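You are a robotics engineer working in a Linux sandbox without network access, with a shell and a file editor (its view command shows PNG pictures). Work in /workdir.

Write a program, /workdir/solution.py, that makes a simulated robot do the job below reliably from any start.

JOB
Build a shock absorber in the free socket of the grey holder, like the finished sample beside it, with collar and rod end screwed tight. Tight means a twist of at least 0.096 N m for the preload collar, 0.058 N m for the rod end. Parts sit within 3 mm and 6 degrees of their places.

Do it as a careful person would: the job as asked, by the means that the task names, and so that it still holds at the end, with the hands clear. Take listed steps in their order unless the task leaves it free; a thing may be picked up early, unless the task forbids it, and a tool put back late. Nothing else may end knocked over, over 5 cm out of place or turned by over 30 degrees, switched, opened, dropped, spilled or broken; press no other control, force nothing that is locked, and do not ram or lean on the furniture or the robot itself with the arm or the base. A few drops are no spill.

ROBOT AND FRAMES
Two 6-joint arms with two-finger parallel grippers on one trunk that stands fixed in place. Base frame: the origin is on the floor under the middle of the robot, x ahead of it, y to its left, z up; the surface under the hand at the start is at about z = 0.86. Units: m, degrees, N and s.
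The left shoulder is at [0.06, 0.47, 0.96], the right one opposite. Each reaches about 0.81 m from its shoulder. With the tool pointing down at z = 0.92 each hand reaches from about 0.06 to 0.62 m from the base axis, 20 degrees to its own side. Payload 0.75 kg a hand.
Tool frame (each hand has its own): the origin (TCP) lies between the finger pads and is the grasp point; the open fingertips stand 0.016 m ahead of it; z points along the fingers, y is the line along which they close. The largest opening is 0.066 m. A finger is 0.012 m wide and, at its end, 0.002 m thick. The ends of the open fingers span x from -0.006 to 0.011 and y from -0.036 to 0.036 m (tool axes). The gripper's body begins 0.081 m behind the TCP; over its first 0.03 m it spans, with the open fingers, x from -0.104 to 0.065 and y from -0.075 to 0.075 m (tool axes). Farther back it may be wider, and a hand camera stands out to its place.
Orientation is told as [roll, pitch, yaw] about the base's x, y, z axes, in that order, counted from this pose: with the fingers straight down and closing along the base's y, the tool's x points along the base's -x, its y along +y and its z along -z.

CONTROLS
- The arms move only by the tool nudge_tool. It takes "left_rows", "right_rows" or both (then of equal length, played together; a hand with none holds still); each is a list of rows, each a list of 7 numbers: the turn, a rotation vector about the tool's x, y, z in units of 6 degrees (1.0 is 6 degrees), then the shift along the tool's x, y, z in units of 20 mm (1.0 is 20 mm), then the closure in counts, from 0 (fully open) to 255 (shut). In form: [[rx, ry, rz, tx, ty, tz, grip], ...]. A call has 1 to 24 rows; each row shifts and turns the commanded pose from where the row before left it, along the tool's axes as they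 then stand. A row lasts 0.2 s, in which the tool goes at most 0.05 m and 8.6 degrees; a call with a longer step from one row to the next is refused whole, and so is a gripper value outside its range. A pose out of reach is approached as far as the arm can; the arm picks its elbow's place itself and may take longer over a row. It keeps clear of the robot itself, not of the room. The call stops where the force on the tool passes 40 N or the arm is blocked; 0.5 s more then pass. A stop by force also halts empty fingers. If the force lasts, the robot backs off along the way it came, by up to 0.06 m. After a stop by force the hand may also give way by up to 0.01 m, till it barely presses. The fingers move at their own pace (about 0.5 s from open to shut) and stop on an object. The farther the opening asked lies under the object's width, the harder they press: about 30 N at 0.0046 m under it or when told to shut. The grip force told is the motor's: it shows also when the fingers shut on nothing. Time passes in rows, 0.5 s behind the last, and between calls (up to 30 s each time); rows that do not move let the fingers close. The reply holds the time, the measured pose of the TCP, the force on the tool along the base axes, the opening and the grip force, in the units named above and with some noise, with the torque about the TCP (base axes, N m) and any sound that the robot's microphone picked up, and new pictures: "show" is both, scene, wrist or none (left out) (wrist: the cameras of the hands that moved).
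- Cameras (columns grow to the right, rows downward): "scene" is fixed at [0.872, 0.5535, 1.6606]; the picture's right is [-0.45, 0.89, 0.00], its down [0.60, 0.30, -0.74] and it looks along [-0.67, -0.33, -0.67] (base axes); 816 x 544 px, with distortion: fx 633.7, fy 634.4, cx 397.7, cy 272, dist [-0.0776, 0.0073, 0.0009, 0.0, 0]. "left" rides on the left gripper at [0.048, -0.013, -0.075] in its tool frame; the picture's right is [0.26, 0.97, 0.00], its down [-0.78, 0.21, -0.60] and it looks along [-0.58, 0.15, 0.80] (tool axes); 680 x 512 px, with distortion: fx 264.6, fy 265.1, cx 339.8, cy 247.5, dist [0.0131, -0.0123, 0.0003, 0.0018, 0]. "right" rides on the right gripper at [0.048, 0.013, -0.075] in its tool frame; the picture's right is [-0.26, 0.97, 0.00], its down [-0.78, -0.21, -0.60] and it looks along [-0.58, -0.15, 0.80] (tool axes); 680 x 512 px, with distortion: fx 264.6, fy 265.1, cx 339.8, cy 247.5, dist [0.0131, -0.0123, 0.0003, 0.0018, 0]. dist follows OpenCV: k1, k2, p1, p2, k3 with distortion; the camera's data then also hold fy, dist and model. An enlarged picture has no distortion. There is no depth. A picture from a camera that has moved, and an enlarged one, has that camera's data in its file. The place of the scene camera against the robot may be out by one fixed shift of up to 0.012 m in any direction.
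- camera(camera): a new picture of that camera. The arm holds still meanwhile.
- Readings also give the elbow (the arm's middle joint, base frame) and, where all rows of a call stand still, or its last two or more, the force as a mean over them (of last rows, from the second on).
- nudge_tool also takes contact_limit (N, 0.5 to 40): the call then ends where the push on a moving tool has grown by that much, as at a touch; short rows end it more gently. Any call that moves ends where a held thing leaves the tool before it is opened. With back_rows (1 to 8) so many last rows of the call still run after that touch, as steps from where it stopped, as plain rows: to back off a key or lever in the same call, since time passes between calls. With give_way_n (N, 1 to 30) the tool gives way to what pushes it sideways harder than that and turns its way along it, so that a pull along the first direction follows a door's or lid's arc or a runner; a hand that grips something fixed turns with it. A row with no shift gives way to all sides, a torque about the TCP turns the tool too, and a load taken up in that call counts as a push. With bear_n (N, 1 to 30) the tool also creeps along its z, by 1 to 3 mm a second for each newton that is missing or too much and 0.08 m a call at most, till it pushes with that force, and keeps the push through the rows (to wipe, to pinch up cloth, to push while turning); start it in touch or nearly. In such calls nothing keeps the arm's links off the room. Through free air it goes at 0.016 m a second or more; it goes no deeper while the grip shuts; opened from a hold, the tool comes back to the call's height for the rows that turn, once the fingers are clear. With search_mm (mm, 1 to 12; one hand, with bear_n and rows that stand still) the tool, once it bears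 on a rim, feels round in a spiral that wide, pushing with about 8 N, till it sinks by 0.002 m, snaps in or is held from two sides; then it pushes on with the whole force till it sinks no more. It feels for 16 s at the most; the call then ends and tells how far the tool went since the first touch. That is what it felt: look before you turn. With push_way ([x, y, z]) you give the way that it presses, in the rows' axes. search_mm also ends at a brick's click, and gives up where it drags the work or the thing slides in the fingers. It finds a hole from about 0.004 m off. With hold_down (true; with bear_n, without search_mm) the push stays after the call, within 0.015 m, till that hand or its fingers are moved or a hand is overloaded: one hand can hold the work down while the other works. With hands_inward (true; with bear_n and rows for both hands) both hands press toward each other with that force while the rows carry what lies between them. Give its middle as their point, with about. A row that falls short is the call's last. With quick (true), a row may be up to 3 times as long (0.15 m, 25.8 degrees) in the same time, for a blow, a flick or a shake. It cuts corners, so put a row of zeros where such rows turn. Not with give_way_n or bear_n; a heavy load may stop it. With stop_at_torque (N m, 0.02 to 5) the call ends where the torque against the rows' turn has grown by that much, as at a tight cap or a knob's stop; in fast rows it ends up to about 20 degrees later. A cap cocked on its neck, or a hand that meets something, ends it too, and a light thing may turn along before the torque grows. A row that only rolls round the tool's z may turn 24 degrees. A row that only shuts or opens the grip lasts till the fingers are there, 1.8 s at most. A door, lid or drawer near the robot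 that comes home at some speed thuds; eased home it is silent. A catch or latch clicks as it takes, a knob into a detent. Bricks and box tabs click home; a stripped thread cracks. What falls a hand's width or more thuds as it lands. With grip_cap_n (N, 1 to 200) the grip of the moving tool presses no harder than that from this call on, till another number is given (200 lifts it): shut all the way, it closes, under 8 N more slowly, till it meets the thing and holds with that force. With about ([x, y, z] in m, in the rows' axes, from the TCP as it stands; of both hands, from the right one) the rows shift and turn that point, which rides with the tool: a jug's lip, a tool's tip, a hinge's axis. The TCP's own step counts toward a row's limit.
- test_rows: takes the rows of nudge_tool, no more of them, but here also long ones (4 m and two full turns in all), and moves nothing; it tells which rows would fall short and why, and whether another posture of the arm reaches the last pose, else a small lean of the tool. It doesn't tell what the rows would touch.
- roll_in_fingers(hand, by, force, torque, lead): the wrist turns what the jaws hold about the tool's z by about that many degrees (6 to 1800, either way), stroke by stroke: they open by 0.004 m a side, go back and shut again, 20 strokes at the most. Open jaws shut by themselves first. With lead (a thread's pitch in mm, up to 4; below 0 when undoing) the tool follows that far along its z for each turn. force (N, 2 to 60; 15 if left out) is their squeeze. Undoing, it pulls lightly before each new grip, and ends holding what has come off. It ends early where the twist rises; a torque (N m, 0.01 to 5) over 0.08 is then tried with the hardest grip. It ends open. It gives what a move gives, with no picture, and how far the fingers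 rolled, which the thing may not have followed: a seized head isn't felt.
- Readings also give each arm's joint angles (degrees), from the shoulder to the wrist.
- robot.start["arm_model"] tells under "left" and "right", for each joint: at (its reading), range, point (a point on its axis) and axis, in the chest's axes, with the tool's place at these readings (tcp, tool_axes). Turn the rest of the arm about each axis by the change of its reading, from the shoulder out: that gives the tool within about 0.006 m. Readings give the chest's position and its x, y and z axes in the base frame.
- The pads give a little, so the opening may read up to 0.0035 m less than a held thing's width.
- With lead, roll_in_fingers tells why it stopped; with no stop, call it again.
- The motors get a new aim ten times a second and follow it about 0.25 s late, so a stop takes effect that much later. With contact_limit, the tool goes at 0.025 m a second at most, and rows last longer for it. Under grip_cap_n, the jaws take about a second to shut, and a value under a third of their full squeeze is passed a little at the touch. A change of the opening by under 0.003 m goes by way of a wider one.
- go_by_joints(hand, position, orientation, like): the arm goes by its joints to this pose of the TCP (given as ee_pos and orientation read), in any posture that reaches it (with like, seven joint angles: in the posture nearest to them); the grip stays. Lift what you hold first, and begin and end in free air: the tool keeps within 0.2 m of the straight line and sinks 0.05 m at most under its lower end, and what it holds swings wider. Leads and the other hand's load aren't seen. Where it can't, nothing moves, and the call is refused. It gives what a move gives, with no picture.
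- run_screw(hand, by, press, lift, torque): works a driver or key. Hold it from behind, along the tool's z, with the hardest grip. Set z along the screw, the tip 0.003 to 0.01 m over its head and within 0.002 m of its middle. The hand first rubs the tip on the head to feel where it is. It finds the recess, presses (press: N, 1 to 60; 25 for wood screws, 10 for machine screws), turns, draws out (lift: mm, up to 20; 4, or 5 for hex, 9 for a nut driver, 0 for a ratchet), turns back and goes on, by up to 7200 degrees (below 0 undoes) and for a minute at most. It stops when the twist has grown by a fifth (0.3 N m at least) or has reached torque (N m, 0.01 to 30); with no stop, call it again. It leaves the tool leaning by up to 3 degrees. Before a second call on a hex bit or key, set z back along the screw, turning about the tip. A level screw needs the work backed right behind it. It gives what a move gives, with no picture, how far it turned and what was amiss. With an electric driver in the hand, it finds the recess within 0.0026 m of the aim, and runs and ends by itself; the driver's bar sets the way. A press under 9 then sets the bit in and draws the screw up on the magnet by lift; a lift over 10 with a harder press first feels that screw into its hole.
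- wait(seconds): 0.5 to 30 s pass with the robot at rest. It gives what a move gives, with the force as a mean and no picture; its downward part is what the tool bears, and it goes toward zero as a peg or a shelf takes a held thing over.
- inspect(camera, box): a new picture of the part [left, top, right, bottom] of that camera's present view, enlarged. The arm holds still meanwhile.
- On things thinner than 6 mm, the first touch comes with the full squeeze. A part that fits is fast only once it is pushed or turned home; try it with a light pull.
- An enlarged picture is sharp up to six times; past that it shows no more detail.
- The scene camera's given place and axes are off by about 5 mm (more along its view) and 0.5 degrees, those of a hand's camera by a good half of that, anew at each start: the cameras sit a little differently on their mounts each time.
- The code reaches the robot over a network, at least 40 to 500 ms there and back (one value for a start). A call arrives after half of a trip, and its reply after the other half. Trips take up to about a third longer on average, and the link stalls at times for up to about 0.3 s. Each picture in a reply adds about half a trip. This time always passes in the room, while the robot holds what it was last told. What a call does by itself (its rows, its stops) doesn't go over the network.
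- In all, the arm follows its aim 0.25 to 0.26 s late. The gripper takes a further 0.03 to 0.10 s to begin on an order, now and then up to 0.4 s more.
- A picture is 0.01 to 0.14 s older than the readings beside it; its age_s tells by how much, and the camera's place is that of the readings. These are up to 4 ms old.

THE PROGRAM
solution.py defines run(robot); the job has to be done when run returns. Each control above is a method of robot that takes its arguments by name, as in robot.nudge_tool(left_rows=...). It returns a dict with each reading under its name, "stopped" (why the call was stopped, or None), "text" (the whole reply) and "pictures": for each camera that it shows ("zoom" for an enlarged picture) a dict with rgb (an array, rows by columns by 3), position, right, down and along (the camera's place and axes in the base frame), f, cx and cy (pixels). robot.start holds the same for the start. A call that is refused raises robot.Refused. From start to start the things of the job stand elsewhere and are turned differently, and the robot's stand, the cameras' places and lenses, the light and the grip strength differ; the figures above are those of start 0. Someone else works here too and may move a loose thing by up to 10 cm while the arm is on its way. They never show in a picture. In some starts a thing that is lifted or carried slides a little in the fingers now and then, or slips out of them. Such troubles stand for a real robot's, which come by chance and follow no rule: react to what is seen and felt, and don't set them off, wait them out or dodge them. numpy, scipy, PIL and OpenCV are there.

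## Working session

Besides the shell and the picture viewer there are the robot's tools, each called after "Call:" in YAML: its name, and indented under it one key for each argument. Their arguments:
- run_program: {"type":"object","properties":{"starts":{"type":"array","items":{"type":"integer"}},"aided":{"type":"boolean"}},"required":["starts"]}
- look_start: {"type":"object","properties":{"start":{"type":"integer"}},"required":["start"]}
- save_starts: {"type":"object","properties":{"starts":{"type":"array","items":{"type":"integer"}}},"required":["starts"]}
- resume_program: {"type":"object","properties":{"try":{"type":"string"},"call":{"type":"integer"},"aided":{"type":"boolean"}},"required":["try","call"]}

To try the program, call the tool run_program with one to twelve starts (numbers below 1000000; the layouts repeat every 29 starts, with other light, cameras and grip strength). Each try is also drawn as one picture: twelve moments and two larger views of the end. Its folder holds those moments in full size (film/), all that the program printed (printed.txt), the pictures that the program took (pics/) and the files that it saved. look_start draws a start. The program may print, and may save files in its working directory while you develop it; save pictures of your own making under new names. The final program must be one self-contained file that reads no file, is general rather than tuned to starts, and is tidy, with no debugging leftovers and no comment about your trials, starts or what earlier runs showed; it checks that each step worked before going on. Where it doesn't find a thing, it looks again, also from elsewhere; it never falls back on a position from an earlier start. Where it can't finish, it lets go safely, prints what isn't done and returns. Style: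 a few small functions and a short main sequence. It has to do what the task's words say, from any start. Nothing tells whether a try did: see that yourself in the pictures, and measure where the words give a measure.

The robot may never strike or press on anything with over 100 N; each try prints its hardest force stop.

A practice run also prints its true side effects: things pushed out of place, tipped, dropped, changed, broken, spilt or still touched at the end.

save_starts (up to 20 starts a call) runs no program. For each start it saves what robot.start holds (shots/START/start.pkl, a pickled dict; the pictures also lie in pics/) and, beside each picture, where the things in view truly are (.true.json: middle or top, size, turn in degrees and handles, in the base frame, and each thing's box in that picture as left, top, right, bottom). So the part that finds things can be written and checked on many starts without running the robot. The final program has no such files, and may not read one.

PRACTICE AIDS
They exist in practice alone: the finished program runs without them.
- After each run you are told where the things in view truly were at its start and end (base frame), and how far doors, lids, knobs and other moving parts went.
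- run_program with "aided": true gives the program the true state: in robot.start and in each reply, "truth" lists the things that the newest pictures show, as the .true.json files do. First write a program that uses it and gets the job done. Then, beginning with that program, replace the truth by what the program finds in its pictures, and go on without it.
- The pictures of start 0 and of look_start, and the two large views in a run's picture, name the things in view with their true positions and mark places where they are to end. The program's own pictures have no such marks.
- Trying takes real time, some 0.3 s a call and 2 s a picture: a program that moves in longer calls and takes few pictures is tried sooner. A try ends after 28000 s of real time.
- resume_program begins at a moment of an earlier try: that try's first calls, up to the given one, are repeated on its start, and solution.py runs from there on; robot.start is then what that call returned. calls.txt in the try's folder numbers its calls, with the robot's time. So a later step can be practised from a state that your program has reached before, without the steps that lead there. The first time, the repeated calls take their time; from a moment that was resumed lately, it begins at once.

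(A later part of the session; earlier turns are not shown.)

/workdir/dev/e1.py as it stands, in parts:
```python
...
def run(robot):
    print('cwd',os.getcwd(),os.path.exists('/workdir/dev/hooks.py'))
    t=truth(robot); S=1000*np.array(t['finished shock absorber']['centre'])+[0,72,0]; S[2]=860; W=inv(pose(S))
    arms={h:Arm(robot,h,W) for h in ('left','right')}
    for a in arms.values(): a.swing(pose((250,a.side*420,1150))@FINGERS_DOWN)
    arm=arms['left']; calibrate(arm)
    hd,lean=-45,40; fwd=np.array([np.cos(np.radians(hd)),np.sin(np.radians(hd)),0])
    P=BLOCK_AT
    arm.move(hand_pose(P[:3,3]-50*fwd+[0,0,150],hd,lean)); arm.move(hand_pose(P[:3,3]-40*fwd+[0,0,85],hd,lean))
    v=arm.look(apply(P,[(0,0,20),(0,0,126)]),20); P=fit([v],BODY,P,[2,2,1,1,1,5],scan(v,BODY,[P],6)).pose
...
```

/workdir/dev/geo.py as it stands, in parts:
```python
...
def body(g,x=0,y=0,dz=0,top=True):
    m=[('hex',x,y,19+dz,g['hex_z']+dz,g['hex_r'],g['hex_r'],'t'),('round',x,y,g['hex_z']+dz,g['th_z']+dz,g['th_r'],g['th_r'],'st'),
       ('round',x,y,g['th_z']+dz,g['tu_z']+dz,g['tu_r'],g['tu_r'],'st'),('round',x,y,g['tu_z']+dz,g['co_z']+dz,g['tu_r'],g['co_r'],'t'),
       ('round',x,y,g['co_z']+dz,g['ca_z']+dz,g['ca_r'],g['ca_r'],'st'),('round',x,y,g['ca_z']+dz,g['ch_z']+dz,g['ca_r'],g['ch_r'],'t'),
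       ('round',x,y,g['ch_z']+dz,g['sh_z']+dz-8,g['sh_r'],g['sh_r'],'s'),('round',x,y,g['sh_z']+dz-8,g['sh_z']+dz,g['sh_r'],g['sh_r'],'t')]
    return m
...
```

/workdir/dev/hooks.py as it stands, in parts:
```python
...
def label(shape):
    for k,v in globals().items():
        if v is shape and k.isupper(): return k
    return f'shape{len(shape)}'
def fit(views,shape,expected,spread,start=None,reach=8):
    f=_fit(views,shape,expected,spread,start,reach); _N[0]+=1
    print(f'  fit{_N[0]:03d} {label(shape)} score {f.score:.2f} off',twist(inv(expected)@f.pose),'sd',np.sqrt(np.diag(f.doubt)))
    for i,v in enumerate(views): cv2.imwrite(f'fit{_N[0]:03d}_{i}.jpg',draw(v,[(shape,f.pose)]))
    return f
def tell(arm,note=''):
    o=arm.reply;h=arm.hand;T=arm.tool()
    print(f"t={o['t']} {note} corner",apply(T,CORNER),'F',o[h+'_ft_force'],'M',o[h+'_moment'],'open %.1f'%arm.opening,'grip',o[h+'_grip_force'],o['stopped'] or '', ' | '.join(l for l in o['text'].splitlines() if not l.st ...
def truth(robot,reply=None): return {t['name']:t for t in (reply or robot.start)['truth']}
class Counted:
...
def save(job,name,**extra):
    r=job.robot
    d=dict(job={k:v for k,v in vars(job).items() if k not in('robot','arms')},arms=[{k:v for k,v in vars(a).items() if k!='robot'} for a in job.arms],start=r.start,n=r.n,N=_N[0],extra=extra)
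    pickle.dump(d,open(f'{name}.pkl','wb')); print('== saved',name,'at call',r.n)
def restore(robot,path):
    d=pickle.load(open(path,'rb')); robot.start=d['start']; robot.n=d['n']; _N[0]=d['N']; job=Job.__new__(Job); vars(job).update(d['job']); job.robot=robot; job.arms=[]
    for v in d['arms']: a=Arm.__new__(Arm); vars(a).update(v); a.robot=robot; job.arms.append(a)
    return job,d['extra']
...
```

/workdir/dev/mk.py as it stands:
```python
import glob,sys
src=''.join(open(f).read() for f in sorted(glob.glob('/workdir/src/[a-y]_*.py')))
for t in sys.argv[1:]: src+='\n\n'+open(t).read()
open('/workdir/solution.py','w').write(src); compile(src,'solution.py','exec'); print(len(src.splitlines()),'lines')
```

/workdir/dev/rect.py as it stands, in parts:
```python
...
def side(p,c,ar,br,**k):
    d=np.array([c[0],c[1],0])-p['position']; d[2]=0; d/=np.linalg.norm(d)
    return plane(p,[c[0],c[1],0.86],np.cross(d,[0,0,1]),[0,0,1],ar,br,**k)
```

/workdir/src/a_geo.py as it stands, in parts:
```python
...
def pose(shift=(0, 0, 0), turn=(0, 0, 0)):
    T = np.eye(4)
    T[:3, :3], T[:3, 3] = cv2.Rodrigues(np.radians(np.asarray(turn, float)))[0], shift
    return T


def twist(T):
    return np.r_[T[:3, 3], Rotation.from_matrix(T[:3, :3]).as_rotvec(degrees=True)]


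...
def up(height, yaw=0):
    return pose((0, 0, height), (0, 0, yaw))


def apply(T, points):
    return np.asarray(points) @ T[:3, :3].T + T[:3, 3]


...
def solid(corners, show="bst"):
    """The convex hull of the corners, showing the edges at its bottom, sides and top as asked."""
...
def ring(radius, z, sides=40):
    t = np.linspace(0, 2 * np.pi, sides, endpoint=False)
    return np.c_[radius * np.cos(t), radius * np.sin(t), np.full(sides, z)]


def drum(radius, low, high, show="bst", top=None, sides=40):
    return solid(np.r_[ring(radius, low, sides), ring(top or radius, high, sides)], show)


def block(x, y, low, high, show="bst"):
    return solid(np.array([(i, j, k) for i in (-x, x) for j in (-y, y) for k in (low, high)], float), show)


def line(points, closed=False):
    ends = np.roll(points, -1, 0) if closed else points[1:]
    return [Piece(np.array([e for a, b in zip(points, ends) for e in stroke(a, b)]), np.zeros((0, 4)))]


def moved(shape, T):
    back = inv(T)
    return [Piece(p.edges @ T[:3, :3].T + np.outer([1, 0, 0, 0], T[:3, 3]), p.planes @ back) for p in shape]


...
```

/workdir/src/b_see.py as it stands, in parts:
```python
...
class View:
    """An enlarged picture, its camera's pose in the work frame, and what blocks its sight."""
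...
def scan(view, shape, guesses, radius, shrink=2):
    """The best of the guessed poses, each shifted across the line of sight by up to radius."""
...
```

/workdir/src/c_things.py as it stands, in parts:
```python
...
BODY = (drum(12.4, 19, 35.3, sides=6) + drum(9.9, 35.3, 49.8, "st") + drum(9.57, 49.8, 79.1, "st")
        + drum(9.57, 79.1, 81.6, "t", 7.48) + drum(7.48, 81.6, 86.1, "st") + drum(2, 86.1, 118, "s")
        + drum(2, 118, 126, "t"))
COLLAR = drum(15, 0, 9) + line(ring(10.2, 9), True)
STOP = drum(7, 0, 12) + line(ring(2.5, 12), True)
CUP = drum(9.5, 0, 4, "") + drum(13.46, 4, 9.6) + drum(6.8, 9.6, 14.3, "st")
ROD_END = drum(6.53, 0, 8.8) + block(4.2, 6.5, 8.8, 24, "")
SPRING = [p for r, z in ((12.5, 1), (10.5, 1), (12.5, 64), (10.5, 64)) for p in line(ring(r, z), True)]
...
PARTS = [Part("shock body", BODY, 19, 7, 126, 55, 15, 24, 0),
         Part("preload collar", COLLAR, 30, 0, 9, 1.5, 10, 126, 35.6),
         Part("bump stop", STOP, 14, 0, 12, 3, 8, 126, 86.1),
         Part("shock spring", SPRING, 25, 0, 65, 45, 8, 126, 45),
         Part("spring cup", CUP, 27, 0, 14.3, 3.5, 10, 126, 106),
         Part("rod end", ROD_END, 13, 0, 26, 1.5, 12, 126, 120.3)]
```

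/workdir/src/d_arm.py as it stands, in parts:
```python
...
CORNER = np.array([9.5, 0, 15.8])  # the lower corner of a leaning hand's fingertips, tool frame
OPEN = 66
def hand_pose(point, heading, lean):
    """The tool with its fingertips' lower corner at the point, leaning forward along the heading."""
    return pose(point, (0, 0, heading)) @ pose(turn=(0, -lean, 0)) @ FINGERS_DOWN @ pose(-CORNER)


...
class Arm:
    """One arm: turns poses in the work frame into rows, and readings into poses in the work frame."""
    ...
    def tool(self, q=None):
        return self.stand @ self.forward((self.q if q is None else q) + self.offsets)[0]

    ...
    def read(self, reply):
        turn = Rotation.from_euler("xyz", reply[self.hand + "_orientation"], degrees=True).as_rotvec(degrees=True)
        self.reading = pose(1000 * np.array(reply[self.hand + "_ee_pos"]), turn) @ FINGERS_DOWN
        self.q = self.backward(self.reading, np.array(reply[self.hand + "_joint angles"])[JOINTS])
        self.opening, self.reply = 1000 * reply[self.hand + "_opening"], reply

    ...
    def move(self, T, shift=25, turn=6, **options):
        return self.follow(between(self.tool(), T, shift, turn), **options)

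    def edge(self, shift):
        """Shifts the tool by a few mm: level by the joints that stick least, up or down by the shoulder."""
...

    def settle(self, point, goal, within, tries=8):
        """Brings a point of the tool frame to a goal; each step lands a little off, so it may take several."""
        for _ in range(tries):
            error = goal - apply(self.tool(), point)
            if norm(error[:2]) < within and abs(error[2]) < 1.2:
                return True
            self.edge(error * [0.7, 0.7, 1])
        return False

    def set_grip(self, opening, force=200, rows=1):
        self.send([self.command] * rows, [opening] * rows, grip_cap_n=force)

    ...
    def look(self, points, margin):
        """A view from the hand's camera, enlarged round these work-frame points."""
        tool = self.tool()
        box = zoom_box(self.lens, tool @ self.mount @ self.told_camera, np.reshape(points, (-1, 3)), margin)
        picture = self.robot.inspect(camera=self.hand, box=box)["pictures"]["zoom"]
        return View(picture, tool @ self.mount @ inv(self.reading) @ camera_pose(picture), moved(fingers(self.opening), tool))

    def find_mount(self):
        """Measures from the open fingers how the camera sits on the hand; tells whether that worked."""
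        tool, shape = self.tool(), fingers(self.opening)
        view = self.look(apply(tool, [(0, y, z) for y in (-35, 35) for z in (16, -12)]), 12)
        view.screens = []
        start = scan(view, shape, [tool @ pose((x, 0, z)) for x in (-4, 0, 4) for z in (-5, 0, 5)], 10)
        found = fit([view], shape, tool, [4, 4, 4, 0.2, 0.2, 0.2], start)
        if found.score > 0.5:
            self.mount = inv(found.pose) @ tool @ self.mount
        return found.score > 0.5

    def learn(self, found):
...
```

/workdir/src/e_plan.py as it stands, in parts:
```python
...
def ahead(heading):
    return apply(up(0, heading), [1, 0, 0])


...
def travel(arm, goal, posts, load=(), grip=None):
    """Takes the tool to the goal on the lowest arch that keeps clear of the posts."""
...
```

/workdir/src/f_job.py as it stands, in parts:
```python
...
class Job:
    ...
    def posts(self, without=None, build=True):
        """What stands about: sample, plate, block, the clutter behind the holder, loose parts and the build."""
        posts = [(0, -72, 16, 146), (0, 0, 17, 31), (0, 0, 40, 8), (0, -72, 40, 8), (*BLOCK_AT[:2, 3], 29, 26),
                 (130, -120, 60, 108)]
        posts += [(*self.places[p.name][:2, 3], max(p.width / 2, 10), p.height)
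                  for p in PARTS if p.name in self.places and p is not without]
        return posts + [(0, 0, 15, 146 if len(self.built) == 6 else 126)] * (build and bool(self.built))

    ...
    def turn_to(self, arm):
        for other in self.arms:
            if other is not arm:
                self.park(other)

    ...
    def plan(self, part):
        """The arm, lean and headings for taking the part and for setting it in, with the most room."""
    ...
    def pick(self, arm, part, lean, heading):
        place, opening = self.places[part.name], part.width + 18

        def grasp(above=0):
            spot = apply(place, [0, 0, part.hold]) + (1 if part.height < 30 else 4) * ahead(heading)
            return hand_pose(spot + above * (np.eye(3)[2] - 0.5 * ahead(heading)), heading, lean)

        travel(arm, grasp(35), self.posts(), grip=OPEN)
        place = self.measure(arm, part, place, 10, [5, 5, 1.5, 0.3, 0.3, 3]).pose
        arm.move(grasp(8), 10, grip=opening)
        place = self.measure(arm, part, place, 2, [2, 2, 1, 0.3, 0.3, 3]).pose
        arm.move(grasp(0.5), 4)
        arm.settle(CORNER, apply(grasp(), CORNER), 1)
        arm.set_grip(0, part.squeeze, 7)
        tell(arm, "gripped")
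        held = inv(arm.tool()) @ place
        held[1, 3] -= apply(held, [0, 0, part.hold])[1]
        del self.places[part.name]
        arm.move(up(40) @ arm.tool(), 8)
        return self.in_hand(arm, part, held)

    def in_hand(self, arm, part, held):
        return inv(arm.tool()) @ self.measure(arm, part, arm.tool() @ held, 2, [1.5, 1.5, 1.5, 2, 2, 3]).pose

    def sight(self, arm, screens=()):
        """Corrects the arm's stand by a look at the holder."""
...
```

View /workdir/view/m.png

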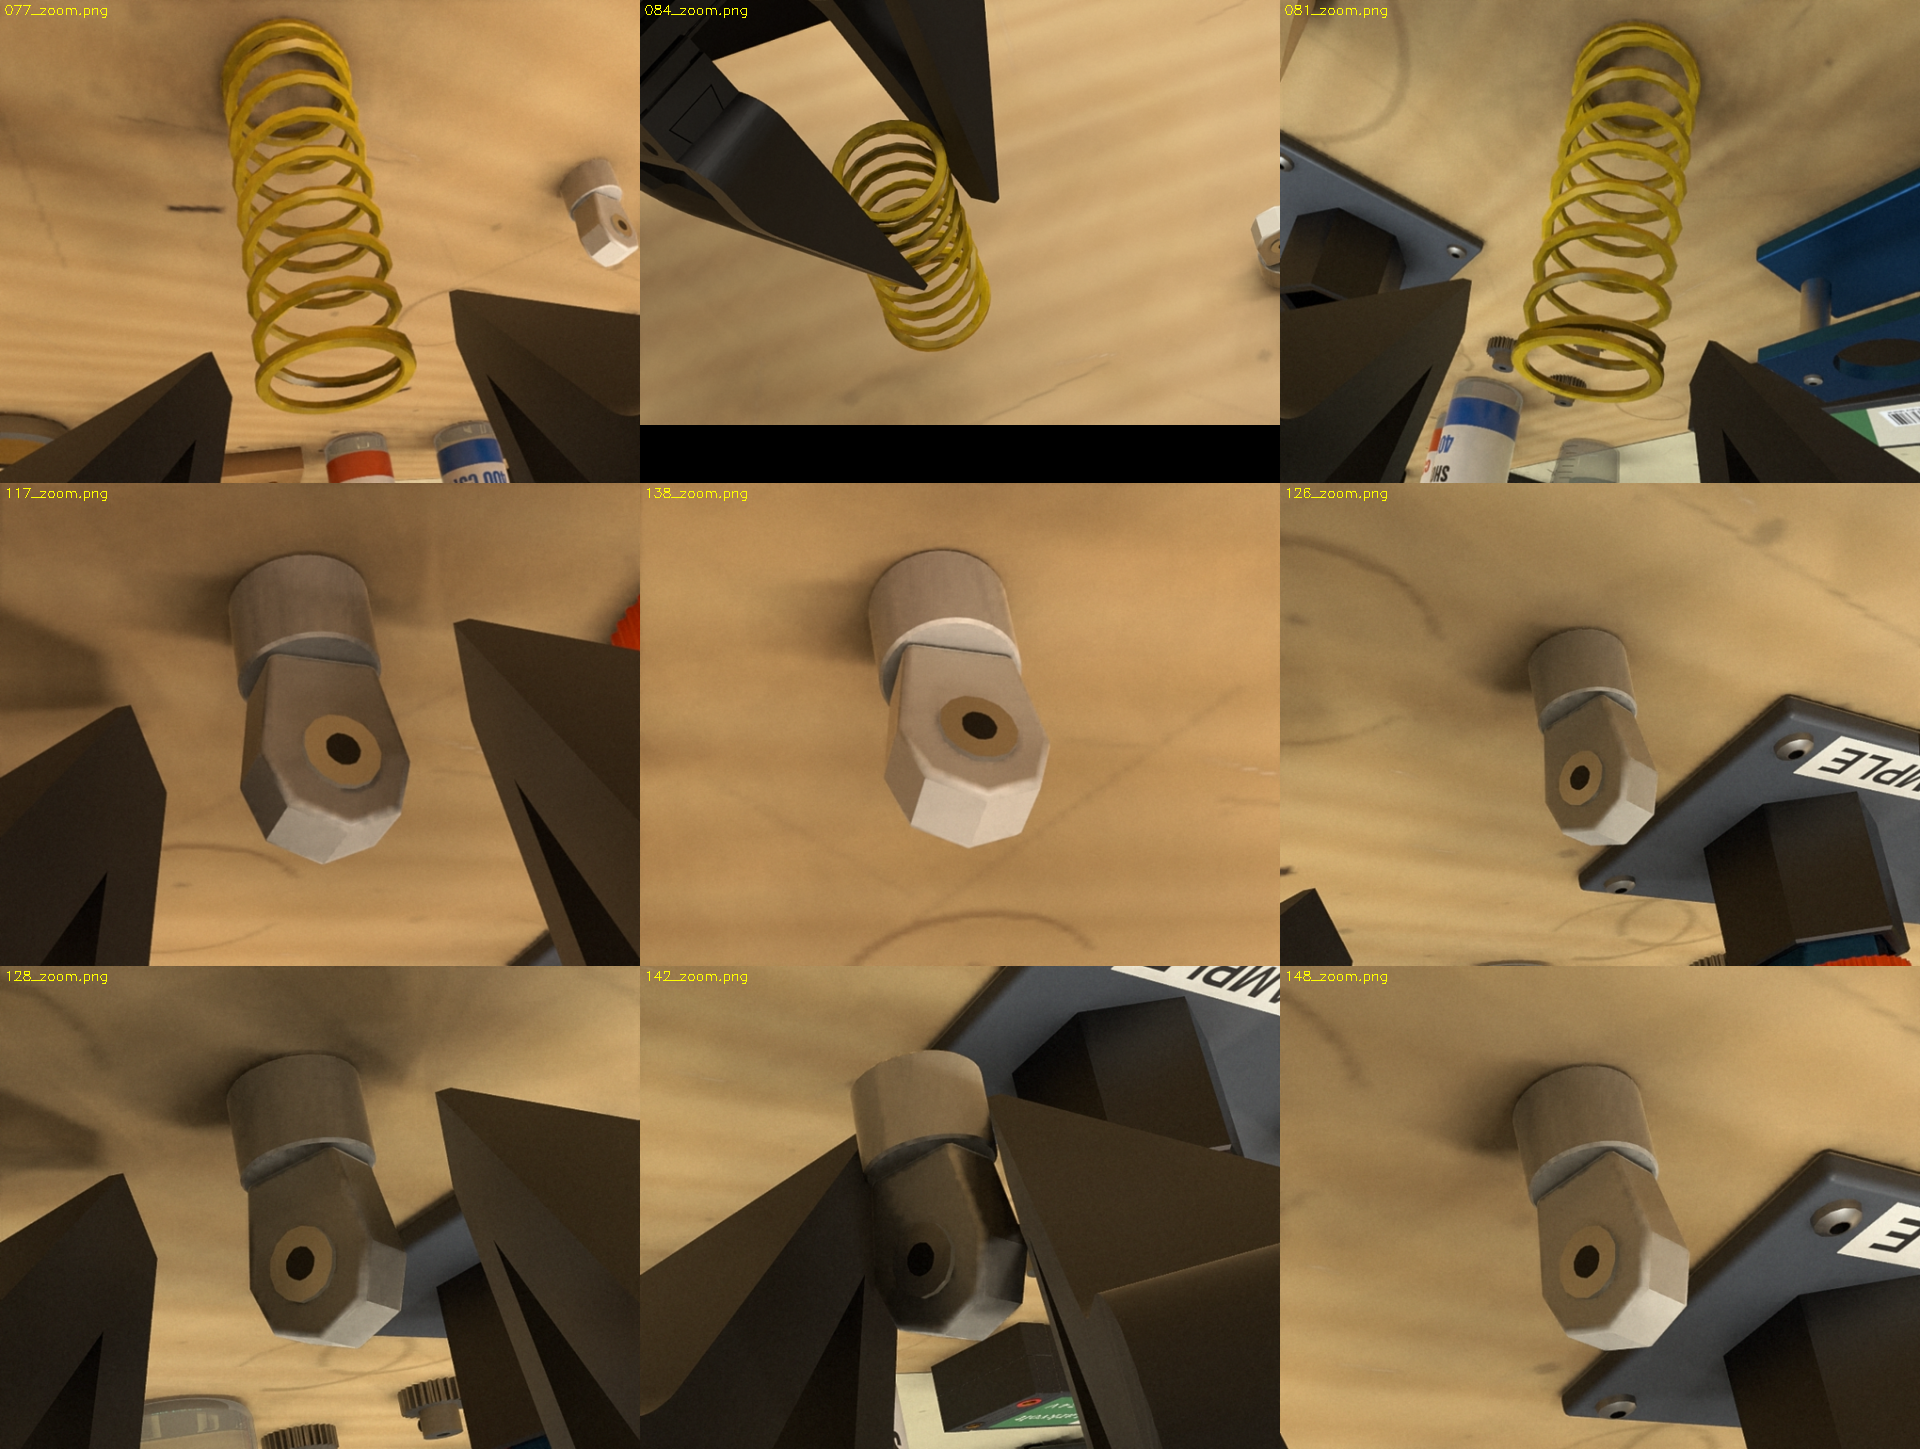

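```bash
cd /workdir; python3 - <<'EOF'
s=open('dev/hooks.py').read()
s=s.replace("    return f\ndef tell","""    pickle.dump(dict(label=label(shape),pose=f.pose,expected=expected,spread=spread,score=f.score,views=[dict(png=cv2.imencode('.png',v.picture['rgb'])[1],f=v.f,cx=v.centre[0],cy=v.centre[1],camera=v.camera,screens=[tuple(p) for p in v.screens],**getattr(v,'info',{})) for v in views]),open(f'fit{_N[0]:03d}.pkl','wb'))
    return f
_init=View.__init__
def _keep(s,picture,*a): _init(s,picture,*a); s.picture=picture
View.__init__=_keep
_look=Arm.look
def _look2(s,*a):
    v=_look(s,*a); v.info=dict(tool=s.tool(),opening=s.opening,hand=s.hand,mount=s.mount,q=s.q); return v
Arm.look=_look2
def tell""")
s=s.replace("""o['stopped'] or '', ' | '.join(l for l in o['text'].splitlines() if not l.startswith(('t:','left_','right_','chest'))))""","o['stopped'] or '')")
open('dev/hooks.py','w').write(s)
s=open('src/c_things.py').read()
s=s.replace('ROD_END = drum(6.53, 0, 8.8) + block(4.2, 6.5, 8.8, 24, "")','''EYE = [(x, side * y, z) for x in (-3.5, 3.5) for side in (1, -1) for y, z in ((5, 9), (7, 19), (4.95, 23.95), (0, 26))]
ROD_END = (drum(6.5, 0, 9) + solid(np.unique(EYE, axis=0), "st")
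           + [p for x in (-3.8, 3.8) for r in (1.5, 3.6) for p in moved(line(ring(r, 0, 16), True), pose((x, 0, 19), (0, 90, 0)))])''')
s=s.replace('line(ring(2.5, 12), True)','line(ring(3.4, 12), True)')
open('src/c_things.py','w').write(s)
s=open('src/d_arm.py').read()
s=s.replace("            if norm(error[:2]) < within and abs(error[2]) < 1.2:","            if norm(error[:2]) < within and abs(error[2]) < slack:").replace("def settle(self, point, goal, within, tries=8):","def settle(self, point, goal, within, slack=1.2, tries=8):").replace("self.edge(error * [0.7, 0.7, 1])","self.edge(error * [0.7, 0.7, abs(error[2]) > slack / 2])")
open('src/d_arm.py','w').write(s)
s=open('src/f_job.py').read()
s=s.replace("arm.settle(CORNER, apply(grasp(), CORNER), 1)","arm.settle(CORNER, apply(grasp(), CORNER), 1.2, 2, 3)")
open('src/f_job.py','w').write(s)
EOF
cat > dev/e4.py <<'EOF'
def watch(job,arm,point,dist=150):
    """Other hand's camera from the side."""
    other=[a for a in job.arms if a is not arm][0]; hd=-other.side*62
    travel(other,hand_pose(np.array(point)-dist*ahead(hd)+[0,0,25],hd,55),job.posts(),grip=OPEN); return other
def run(robot):
    robot=Counted(robot); k=os.getcwd().split('start')[-1]
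    job,_=restore(robot,f'/workdir/runs/012_start{k}/body.pkl')
    part=PARTS[1]; arm,lean,take,put=job.plan(part); print('---',part.name,arm.hand,lean,take,put); job.turn_to(arm)
    held=job.pick(arm,part,lean,take)
    def at(z,back=0,hd=put):
        T=hand_pose((0,0,0),hd,lean); P=T@held; ax=P[:3,2]; fix=pose(turn=np.degrees(np.cross(ax,[0,0,1]))); T=fix@T
        return pose(np.array([0,0,z])-back*ahead(hd)-(T@held)[:3,3])@T
    load=apply(held,ring(15,0,8))
    travel(arm,at(140,60),job.posts(),load); v=job.sight(arm,moved(COLLAR,arm.tool()@held)); fit([v],BODY,np.eye(4),[1,1,.5,1,1,2])
    arm.move(at(138),10); held=job.in_hand(arm,part,held)
    arm.move(at(96),8); arm.settle(held[:3,3],np.array([0,0,94]),1,3); tell(arm,'over cap')
    v=arm.look([(0,0,40),(0,0,110)],22); v.screens+=moved(COLLAR,arm.tool()@held); fit([v],BODY,np.eye(4),[1,1,.5,1,1,2])
    for z in (84,76,66,58,53,50,47,44):
        arm.move(at(z),3,free=False); tell(arm,f'z {z}'); print('      ',(arm.tool()@held)[:3,3])
        if (arm.tool()@held)[2,3]>z+4: break
    v=arm.look([(0,0,25),(0,0,65)],20); v.screens+=BODY; f=fit([v],COLLAR,arm.tool()@held,[1.5,1.5,1.5,2,2,3]); print(twist(f.pose))
    arm.set_grip(42,rows=3); tell(arm,'let go')
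    v=arm.look([(0,0,25),(0,0,65)],20); v.screens+=BODY; f=fit([v],COLLAR,f.pose,[1.5,1.5,5,2,2,3],scan(v,COLLAR,[up(z) for z in range(35,56,2)],2)); print(twist(f.pose))
    save(job,'collar',arm=job.arms.index(arm),lean=lean,put=put,z=f.pose[2,3])
EOF
python3 dev/mk.py dev/hooks.py dev/e4.py
```

```text
704 lines
```

Call:
resume_program:
  try: "012_start3"
  call: 141
  aided: true

```text
start 3: the program ran to its end; ended at 233 s after 27 calls; force stops 0; side effects: none; picture: runs/013_start3/film.png
truly, at the start (base frame, m): shock body middle [0.375, 0.058, 0.925], turned -90.0 degrees; bump stop middle [0.282, 0.091, 0.866], turned 32.0 degrees; shock spring middle [0.341, -0.283, 0.892], turned 33.0 degrees; spring cup middle [0.313, -0.042, 0.867], turned -136.0 degrees; preload collar middle [0.334, -0.148, 0.865], turned 13.0 degrees; rod end middle [0.343, -0.199, 0.873], turned -94.0 degrees; finished shock absorber middle [0.425, -0.102, 0.936], turned -90.0 degrees; oil bottle cap middle [0.535, -0.182, 0.954], turned -112.0 degrees; oil bottle cap middle [0.518, -0.118, 0.954], turned -65.0 degrees; felt dauber middle [0.502, -0.303, 0.895], turned -90.0 degrees; shock oil bottle middle [0.535, -0.182, 0.909], turned -112.0 degrees; shock oil bottle middle [0.518, -0.118, 0.909], turned -65.0 degrees; tin of tyre dressing middle [0.52, -0.35, 0.864], turned -90.0 degrees; block of solder cups middle [0.568, -0.242, 0.872], turned -76.0 degrees; pinion gear middle [0.497, -0.061, 0.865], turned -40.0 degrees; pinion gear middle [0.513, -0.022, 0.865], turned -90.0 degrees
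truly, at the end (base frame, m): shock body middle [0.425, -0.03, 0.927], turned -90.0 degrees; bump stop middle [0.282, 0.089, 0.866], turned 36.0 degrees; shock spring middle [0.341, -0.281, 0.892], turned 34.0 degrees; spring cup middle [0.313, -0.042, 0.867], turned -137.0 degrees; preload collar middle [0.425, -0.03, 0.903], turned 18.0 degrees; rod end middle [0.344, -0.211, 0.873], turned -98.0 degrees; finished shock absorber middle [0.425, -0.102, 0.936], turned -90.0 degrees; pinion gear middle [0.497, -0.061, 0.865], turned -40.0 degrees; pinion gear middle [0.513, -0.022, 0.865], turned -90.0 degrees; shock oil bottle middle [0.518, -0.118, 0.909], turned -65.0 degrees; oil bottle cap middle [0.518, -0.118, 0.954], turned -65.0 degrees; pinion gear middle [0.536, -0.072, 0.865], turned 10.0 degrees; shock stand middle [0.53, 0.11, 0.877], turned -90.0 degrees; shock oil bottle middle [0.535, -0.182, 0.909], turned -112.0 degrees; oil bottle cap middle [0.535, -0.182, 0.954], turned -112.0 degrees; spare battery middle [0.595, 0.05, 0.872], turned -97.0 degrees
truly, parts that move: left rear wheel turns from 0 (shut) to 360 (open) degrees: -0 at the start, -0 to -0 on the way, -0 at the end; right rear wheel turns from 0 (shut) to 360 (open) degrees: -0 at the start, -0 to -0 on the way, -0 at the end; spur gear turns from 0 (shut) to 360 (open) degrees: -0 at the start, -0 to -0 on the way, -0 at the end; motor spindle turns from 0 (shut) to 360 (open) degrees: 0.1 at the start, 0.1 to 0.1 on the way, 0.1 at the end; run-in motor switch slides from 0 (shut) to 8 (open) mm: 0 at the start, 0 to 0 on the way, 0 at the end; speed dial turns from 0 (shut) to 180 (open) degrees: 0 at the start, 0 to 0 on the way, 0 at the end
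--- preload collar left 35 -60 -55
  fit040 COLLAR score 0.56 off [ 0.36 -2.33  1.19 -0.09 -0.07 -0.13] sd [0.1  0.15 0.14 0.2  0.19 2.  ]
  fit041 COLLAR score 0.63 off [-0.21  0.79  0.01 -0.09 -0.02  0.47] sd [0.08 0.1  0.08 0.15 0.16 1.78]
t=210.3 gripped corner [ -84.06 -123.88    4.43] F [-1.3, 5.8, 1.4] M [-0.14, 0.03, -0.03] open 28.8 grip 8.9 
  fit042 COLLAR score 0.61 off [ 0.47  0.03 -0.04  0.12 -0.12  0.68] sd [0.08 0.11 0.07 0.15 0.15 1.67]
  fit043 HOLDER score 0.75 off [ 0.11 -0.74  0.88  0.06 -0.03  0.1 ] sd [0.11 0.15 0.22 0.12 0.1  0.07]
  fit044 BODY score 0.67 off [-0.37  0.36  0.12  0.26  0.32 -0.09] sd [0.22 0.26 0.34 0.21 0.18 1.06]
  fit045 COLLAR score 0.56 off [ 0.34 -0.33 -0.27 -0.09 -0.01 -1.04] sd [0.08 0.11 0.08 0.16 0.17 1.73]
t=220.5 over cap corner [ 0.54 -2.74 95.93] F [-1.7, 2.7, 0.7] M [-0.06, -0.09, -0.04] open 28.8 grip 9.3 
  fit046 BODY score 0.72 off [ 0.31  0.4  -0.27 -0.36 -0.12 -0.04] sd [0.11 0.12 0.1  0.12 0.11 0.76]
t=222.1 z 84 corner [ 0.34 -3.   87.61] F [2.1, -1.6, 3.1] M [0.14, 0.04, 0.0] open 28.8 grip 8.4 
       [-0.66 -0.62 84.09]
t=223.4 z 76 corner [ 0.5  -3.22 82.09] F [1.6, -0.1, 3.4] M [0.17, 0.05, -0.01] open 28.8 grip 8.9 
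       [-0.49 -0.85 78.56]
t=225.1 z 66 corner [ 0.66 -3.19 71.57] F [1.0, -1.1, 2.6] M [0.15, 0.03, -0.04] open 28.8 grip 9.2 
       [-0.34 -0.82 68.04]
t=226.6 z 58 corner [ 0.95 -3.18 63.86] F [0.5, -1.0, 2.6] M [0.11, 0.05, 0.02] open 28.8 grip 8.3 
       [-0.05 -0.81 60.33]
t=227.8 z 53 corner [ 0.84 -2.66 58.35] F [0.9, -0.8, 1.7] M [0.14, 0.08, 0.0] open 28.8 grip 9.1 
       [-0.17 -0.29 54.82]
t=228.9 z 50 corner [ 0.99 -3.35 55.14] F [0.0, -0.2, 2.4] M [0.13, 0.09, -0.01] open 28.8 grip 8.4 
       [-0.02 -0.98 51.61]
t=230.0 z 47 corner [ 1.39 -2.97 52.46] F [0.3, -1.3, 2.3] M [0.16, 0.06, -0.03] open 28.8 grip 9.0 
       [ 0.38 -0.6  48.93]
t=231.1 z 44 corner [ 1.45 -2.76 48.75] F [0.5, -1.9, 3.2] M [0.16, 0.05, -0.03] open 28.8 grip 9.1 
       [ 0.44 -0.39 45.22]
  fit047 COLLAR score 0.59 off [-0.17  0.32 -0.13  1.57  1.02 -0.01] sd [0.14 0.18 0.13 0.31 0.32 2.24]
[ 0.24 -0.08 45.09  1.65  1.13  5.29]
t=232.9 let go corner [ 1.71 -3.32 48.36] F [-0.9, -1.0, 1.9] M [0.05, -0.04, 0.03] open 41.8 grip 0.1 
  fit048 COLLAR score 0.70 off [-0.08  0.93 -6.36 -1.28 -0.64 -0.3 ] sd [0.11 0.14 0.12 0.3  0.28 1.99]
[-0.05  1.01 38.76  0.4   0.43  4.99]
== saved collar at call 168
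```

```bash
cd /workdir && ls && ls src dev && cat src/a_geo.py src/b_see.py
```

```text
dev
pics
runs
shots
solution.py
src
start0
view
dev:
G.pkl
T.pkl
T2.pkl
ba.py
base.py
cal.pkl
e1.py
e2.py
e3.py
e4.py
fitlib.py
geo.py
hooks.py
lib.py
mk.py
mont.py
plot.py
rect.py
survey.py
t1.py
t10.py
t2.py
t3.py
t4.py
t5.py
t6.py
t7.py
t8.py
t9.py
u1.py
u2.py
u3.py

src:
a_geo.py
b_see.py
c_things.py
d_arm.py
e_plan.py
f_job.py
"""Builds a shock absorber in the free socket of the holder.

Lengths are in mm and angles in degrees. The work frame has its origin on the bench under the free
socket, z up, and the sample on its -y side.
"""
from collections import namedtuple

import cv2
import numpy as np
from numpy.linalg import inv, norm
from scipy.optimize import least_squares
from scipy.spatial import ConvexHull
from scipy.spatial.transform import Rotation


class Trouble(Exception):
    """A step did not work."""


# ---------------------------------------------------------------- poses and shapes

def pose(shift=(0, 0, 0), turn=(0, 0, 0)):
    T = np.eye(4)
    T[:3, :3], T[:3, 3] = cv2.Rodrigues(np.radians(np.asarray(turn, float)))[0], shift
    return T


def twist(T):
    return np.r_[T[:3, 3], Rotation.from_matrix(T[:3, :3]).as_rotvec(degrees=True)]


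def screw(x):
    return pose(x[:3], x[3:])


def up(height, yaw=0):
    return pose((0, 0, height), (0, 0, yaw))


def apply(T, points):
    return np.asarray(points) @ T[:3, :3].T + T[:3, 3]


def unit(v):
    return v / (norm(v, axis=-1, keepdims=True) + 1e-12)


# A shape is a list of convex pieces. Each row of `edges` is a point on an edge, the edge's direction
# and the normals of the two faces that meet there; `planes` bound the volume that hides other edges.
Piece = namedtuple("Piece", "edges planes")


def stroke(a, b, left=(0, 0, 0), right=(0, 0, 0), spacing=1.5):
    a, b = np.asarray(a, float), np.asarray(b, float)
    count = int(np.clip(round(norm(b - a) / spacing), 1, 24))
    return [[a + (b - a) * (i + 0.5) / count, unit(b - a), left, right] for i in range(count)]


def solid(corners, show="bst"):
    """The convex hull of the corners, showing the edges at its bottom, sides and top as asked."""
    hull, edges = ConvexHull(corners), []
    low, high = corners[:, 2].min(), corners[:, 2].max()
    for i, j in np.ndindex(hull.neighbors.shape):
        left, right = hull.equations[[i, hull.neighbors[i, j]], :3]
        a, b = corners[np.delete(hull.simplices[i], j)]
        kind = "b" if a[2] == b[2] == low else "t" if a[2] == b[2] == high else "s"
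        if i < hull.neighbors[i, j] and left @ right < 0.9999 and kind in show:
            edges += stroke(a, b, left, right)
    return [Piece(np.reshape(edges, (-1, 4, 3)), np.unique(hull.equations.round(5), axis=0))]


def ring(radius, z, sides=40):
    t = np.linspace(0, 2 * np.pi, sides, endpoint=False)
    return np.c_[radius * np.cos(t), radius * np.sin(t), np.full(sides, z)]


def drum(radius, low, high, show="bst", top=None, sides=40):
    return solid(np.r_[ring(radius, low, sides), ring(top or radius, high, sides)], show)


def block(x, y, low, high, show="bst"):
    return solid(np.array([(i, j, k) for i in (-x, x) for j in (-y, y) for k in (low, high)], float), show)


def line(points, closed=False):
    ends = np.roll(points, -1, 0) if closed else points[1:]
    return [Piece(np.array([e for a, b in zip(points, ends) for e in stroke(a, b)]), np.zeros((0, 4)))]


def moved(shape, T):
    back = inv(T)
    return [Piece(p.edges @ T[:3, :3].T + np.outer([1, 0, 0, 0], T[:3, 3]), p.planes @ back) for p in shape]


def hidden(points, eye, shape):
    """Which of the points a piece of the shape hides from the eye."""
    result = np.zeros(len(points), bool)
    for planes in (p.planes for p in shape if len(p.planes)):
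        near, far = points @ planes[:, :3].T + planes[:, 3] + 0.15, planes @ np.r_[eye, 1] + 0.15
        cross = near / (near - far + 1e-12)
        enter = np.where(near > far, cross, 0).max(1, initial=0)
        leave = np.where(near <= far, cross, 1).min(1, initial=1)
        result |= enter < leave
    return result


def outline(shape, eye, screens=()):
    """Points and directions of the shape's creases and silhouettes that the eye sees."""
    points, along, left, right = np.concatenate([p.edges for p in shape]).transpose(1, 0, 2)
    a, b = ((eye - points) * left).sum(1) >= 0, ((eye - points) * right).sum(1) >= 0
    keep = (a != b) | (a & ((left * right).sum(1) < 0.93))
    keep[keep] = ~hidden(points[keep], eye, [*shape, *screens])
    return points[keep], along[keep]


# ---------------------------------------------------------------- pictures

def camera_pose(picture):
    axes = Rotation.from_matrix(np.column_stack([picture[k] for k in ("right", "down", "along")]))
    return pose(1000 * np.asarray(picture["position"]), axes.as_rotvec(degrees=True))


class View:
    """An enlarged picture, its camera's pose in the work frame, and what blocks its sight."""

    def __init__(self, picture, camera, screens=()):
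        self.rgb = cv2.GaussianBlur(picture["rgb"].astype(np.float32), (0, 0), 0.8)
        self.f, self.centre = picture["f"], np.array([picture["cx"], picture["cy"]])
        self.camera, self.screens = camera, list(screens)

    def pixels(self, points):
        seen = apply(inv(self.camera), points)
        return self.centre + self.f * seen[..., :2] / np.maximum(seen[..., 2:], 1)

    def covers(self, uv, margin=4):
        return ((uv > margin) & (uv < np.array(self.rgb.shape[1::-1]) - 1 - margin)).all(-1)

    def edges(self, shape, T):
        """The shape's edges at pose T: pixels, normals, and how a twist of T moves them along these."""
        eye = inv(T) @ self.camera
        points, along = outline(shape, eye[:3, 3], moved(self.screens, inv(T)))
        uv = self.pixels(apply(T, points))
        normal = unit(self.pixels(apply(T, points + 0.01 * along)) - uv)[:, ::-1] * [1, -1]
        depth = apply(inv(eye), points)[:, 2:]
        pull = np.c_[self.f * normal, ((self.centre - uv) * normal).sum(1)] / depth @ eye[:3, :3].T
        keep = self.covers(uv)
        return uv[keep], normal[keep], np.c_[pull, np.radians(np.cross(points, pull))][keep]

    def offsets(self, uv, normal, reach):
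        """How far along each normal the picture's nearest clear edge lies, and how clear it is."""
        steps = np.arange(-int(2 * reach) - 3, int(2 * reach) + 4) / 2
        probe = uv[:, None] + normal[:, None] * steps[:, None]
        sideways = normal[:, None, ::-1] * [1, -1]
        profile = np.mean([cv2.remap(self.rgb, (probe + k * sideways).astype(np.float32), None, cv2.INTER_CUBIC,
                                     borderMode=cv2.BORDER_REPLICATE) for k in (-3, -1.5, 0, 1.5, 3)], 0)
        slope, steps = norm(profile[:, 2:] - profile[:, :-2], axis=2), steps[2:-2]
        a, b, c = slope[:, :-2], slope[:, 1:-1], slope[:, 2:]
        merit = np.where((b >= a) & (b > c) & (b > 2.5), np.sqrt(b) * np.exp(-(steps / reach) ** 2), 0)
        best = np.arange(len(uv)), merit.argmax(1)
        a, b, c = a[best], b[best], c[best]
        return steps[best[1]] + (a - c) / 4 / np.minimum(a - 2 * b + c, -1e-6), (merit[best] > 0) * np.minimum(b / 12, 1)

    def edge_maps(self, shrink):
        """For twelve directions, how much each pixel of the shrunk picture looks like an edge across it."""
        small = cv2.resize(16 * np.sqrt(self.rgb), None, fx=1 / shrink, fy=1 / shrink, interpolation=cv2.INTER_AREA)
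        gx, gy = (cv2.Sobel(cv2.GaussianBlur(small, (0, 0), 0.7), -1, *d) / 8 for d in ((1, 0), (0, 1)))
        slopes = np.array([norm(gx * np.cos(a) + gy * np.sin(a), axis=2) for a in np.arange(12) * np.pi / 12])
        clear = np.maximum(slopes - 1.5 * np.roll(slopes, 6, 0), 0).astype(np.float32)
        return np.array([cv2.GaussianBlur(m / (m + 4), (0, 0), 1) for m in clear])


Fit = namedtuple("Fit", "pose score doubt")


def scan(view, shape, guesses, radius, shrink=2):
    """The best of the guessed poses, each shifted across the line of sight by up to radius."""
    depth = apply(inv(view.camera), guesses[0][:3, 3])[2]
    reach, best = int(np.clip(radius * view.f / depth / shrink, 1, 150)), (-1, guesses[0])
    maps = np.pad(view.edge_maps(shrink), ((0, 0), (reach, reach), (reach, reach)))
    for T in guesses:
        uv, normal, pull = view.edges(shape, T)
        if len(uv) < 12:
            continue
        ways = np.round(np.arctan2(normal[:, 1], normal[:, 0]) * 12 / np.pi).astype(int) % 12
        votes = sum(maps[k, v:v + 2 * reach + 1, u:u + 2 * reach + 1]
                    for k, (u, v) in zip(ways, (uv / shrink).astype(int))) / (len(uv) + 10)
        if votes.max() > best[0]:
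            shift = shrink * (np.array(np.unravel_index(votes.argmax(), votes.shape))[::-1] - reach)
            best = votes.max(), T @ pose(np.linalg.lstsq(pull[:, :3], normal @ shift, rcond=None)[0])
    return best[1]


def fit(views, shape, expected, spread, start=None, reach=8):
    """Lays the shape's edges onto those in the views; spread tells how far from `expected` it may be."""
    T, stiffness = expected if start is None else start, np.diag(1 / np.asarray(spread, float))
    for reach in np.geomspace(reach, 1.5, 7):
        found = [(view, *view.edges(shape, T)) for view in views]
        found = [(pull, *view.offsets(uv, normal, reach)) for view, uv, normal, pull in found if len(uv)]
        if sum(len(f[0]) for f in found) < 12:
            return Fit(expected, 0, np.diag(spread) ** 2)
        pull, offset, clear = map(np.concatenate, zip(*found))
        step, drift = np.zeros(6), twist(inv(expected) @ T)
        for softness in (1, 0.5, 0.25, 0.25):
            weight = clear / np.hypot(1, (pull @ step - offset) / (softness * reach)) / np.sqrt(reach)
            system = np.r_[pull * weight[:, None], stiffness]
            step = np.linalg.lstsq(system, np.r_[offset * weight, -stiffness @ drift], rcond=None)[0]
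        T = T @ screw(step)
    return Fit(T, np.mean(np.minimum(2 * clear, 1) * (abs(pull @ step - offset) < 0.8)), inv(system.T @ system))
```

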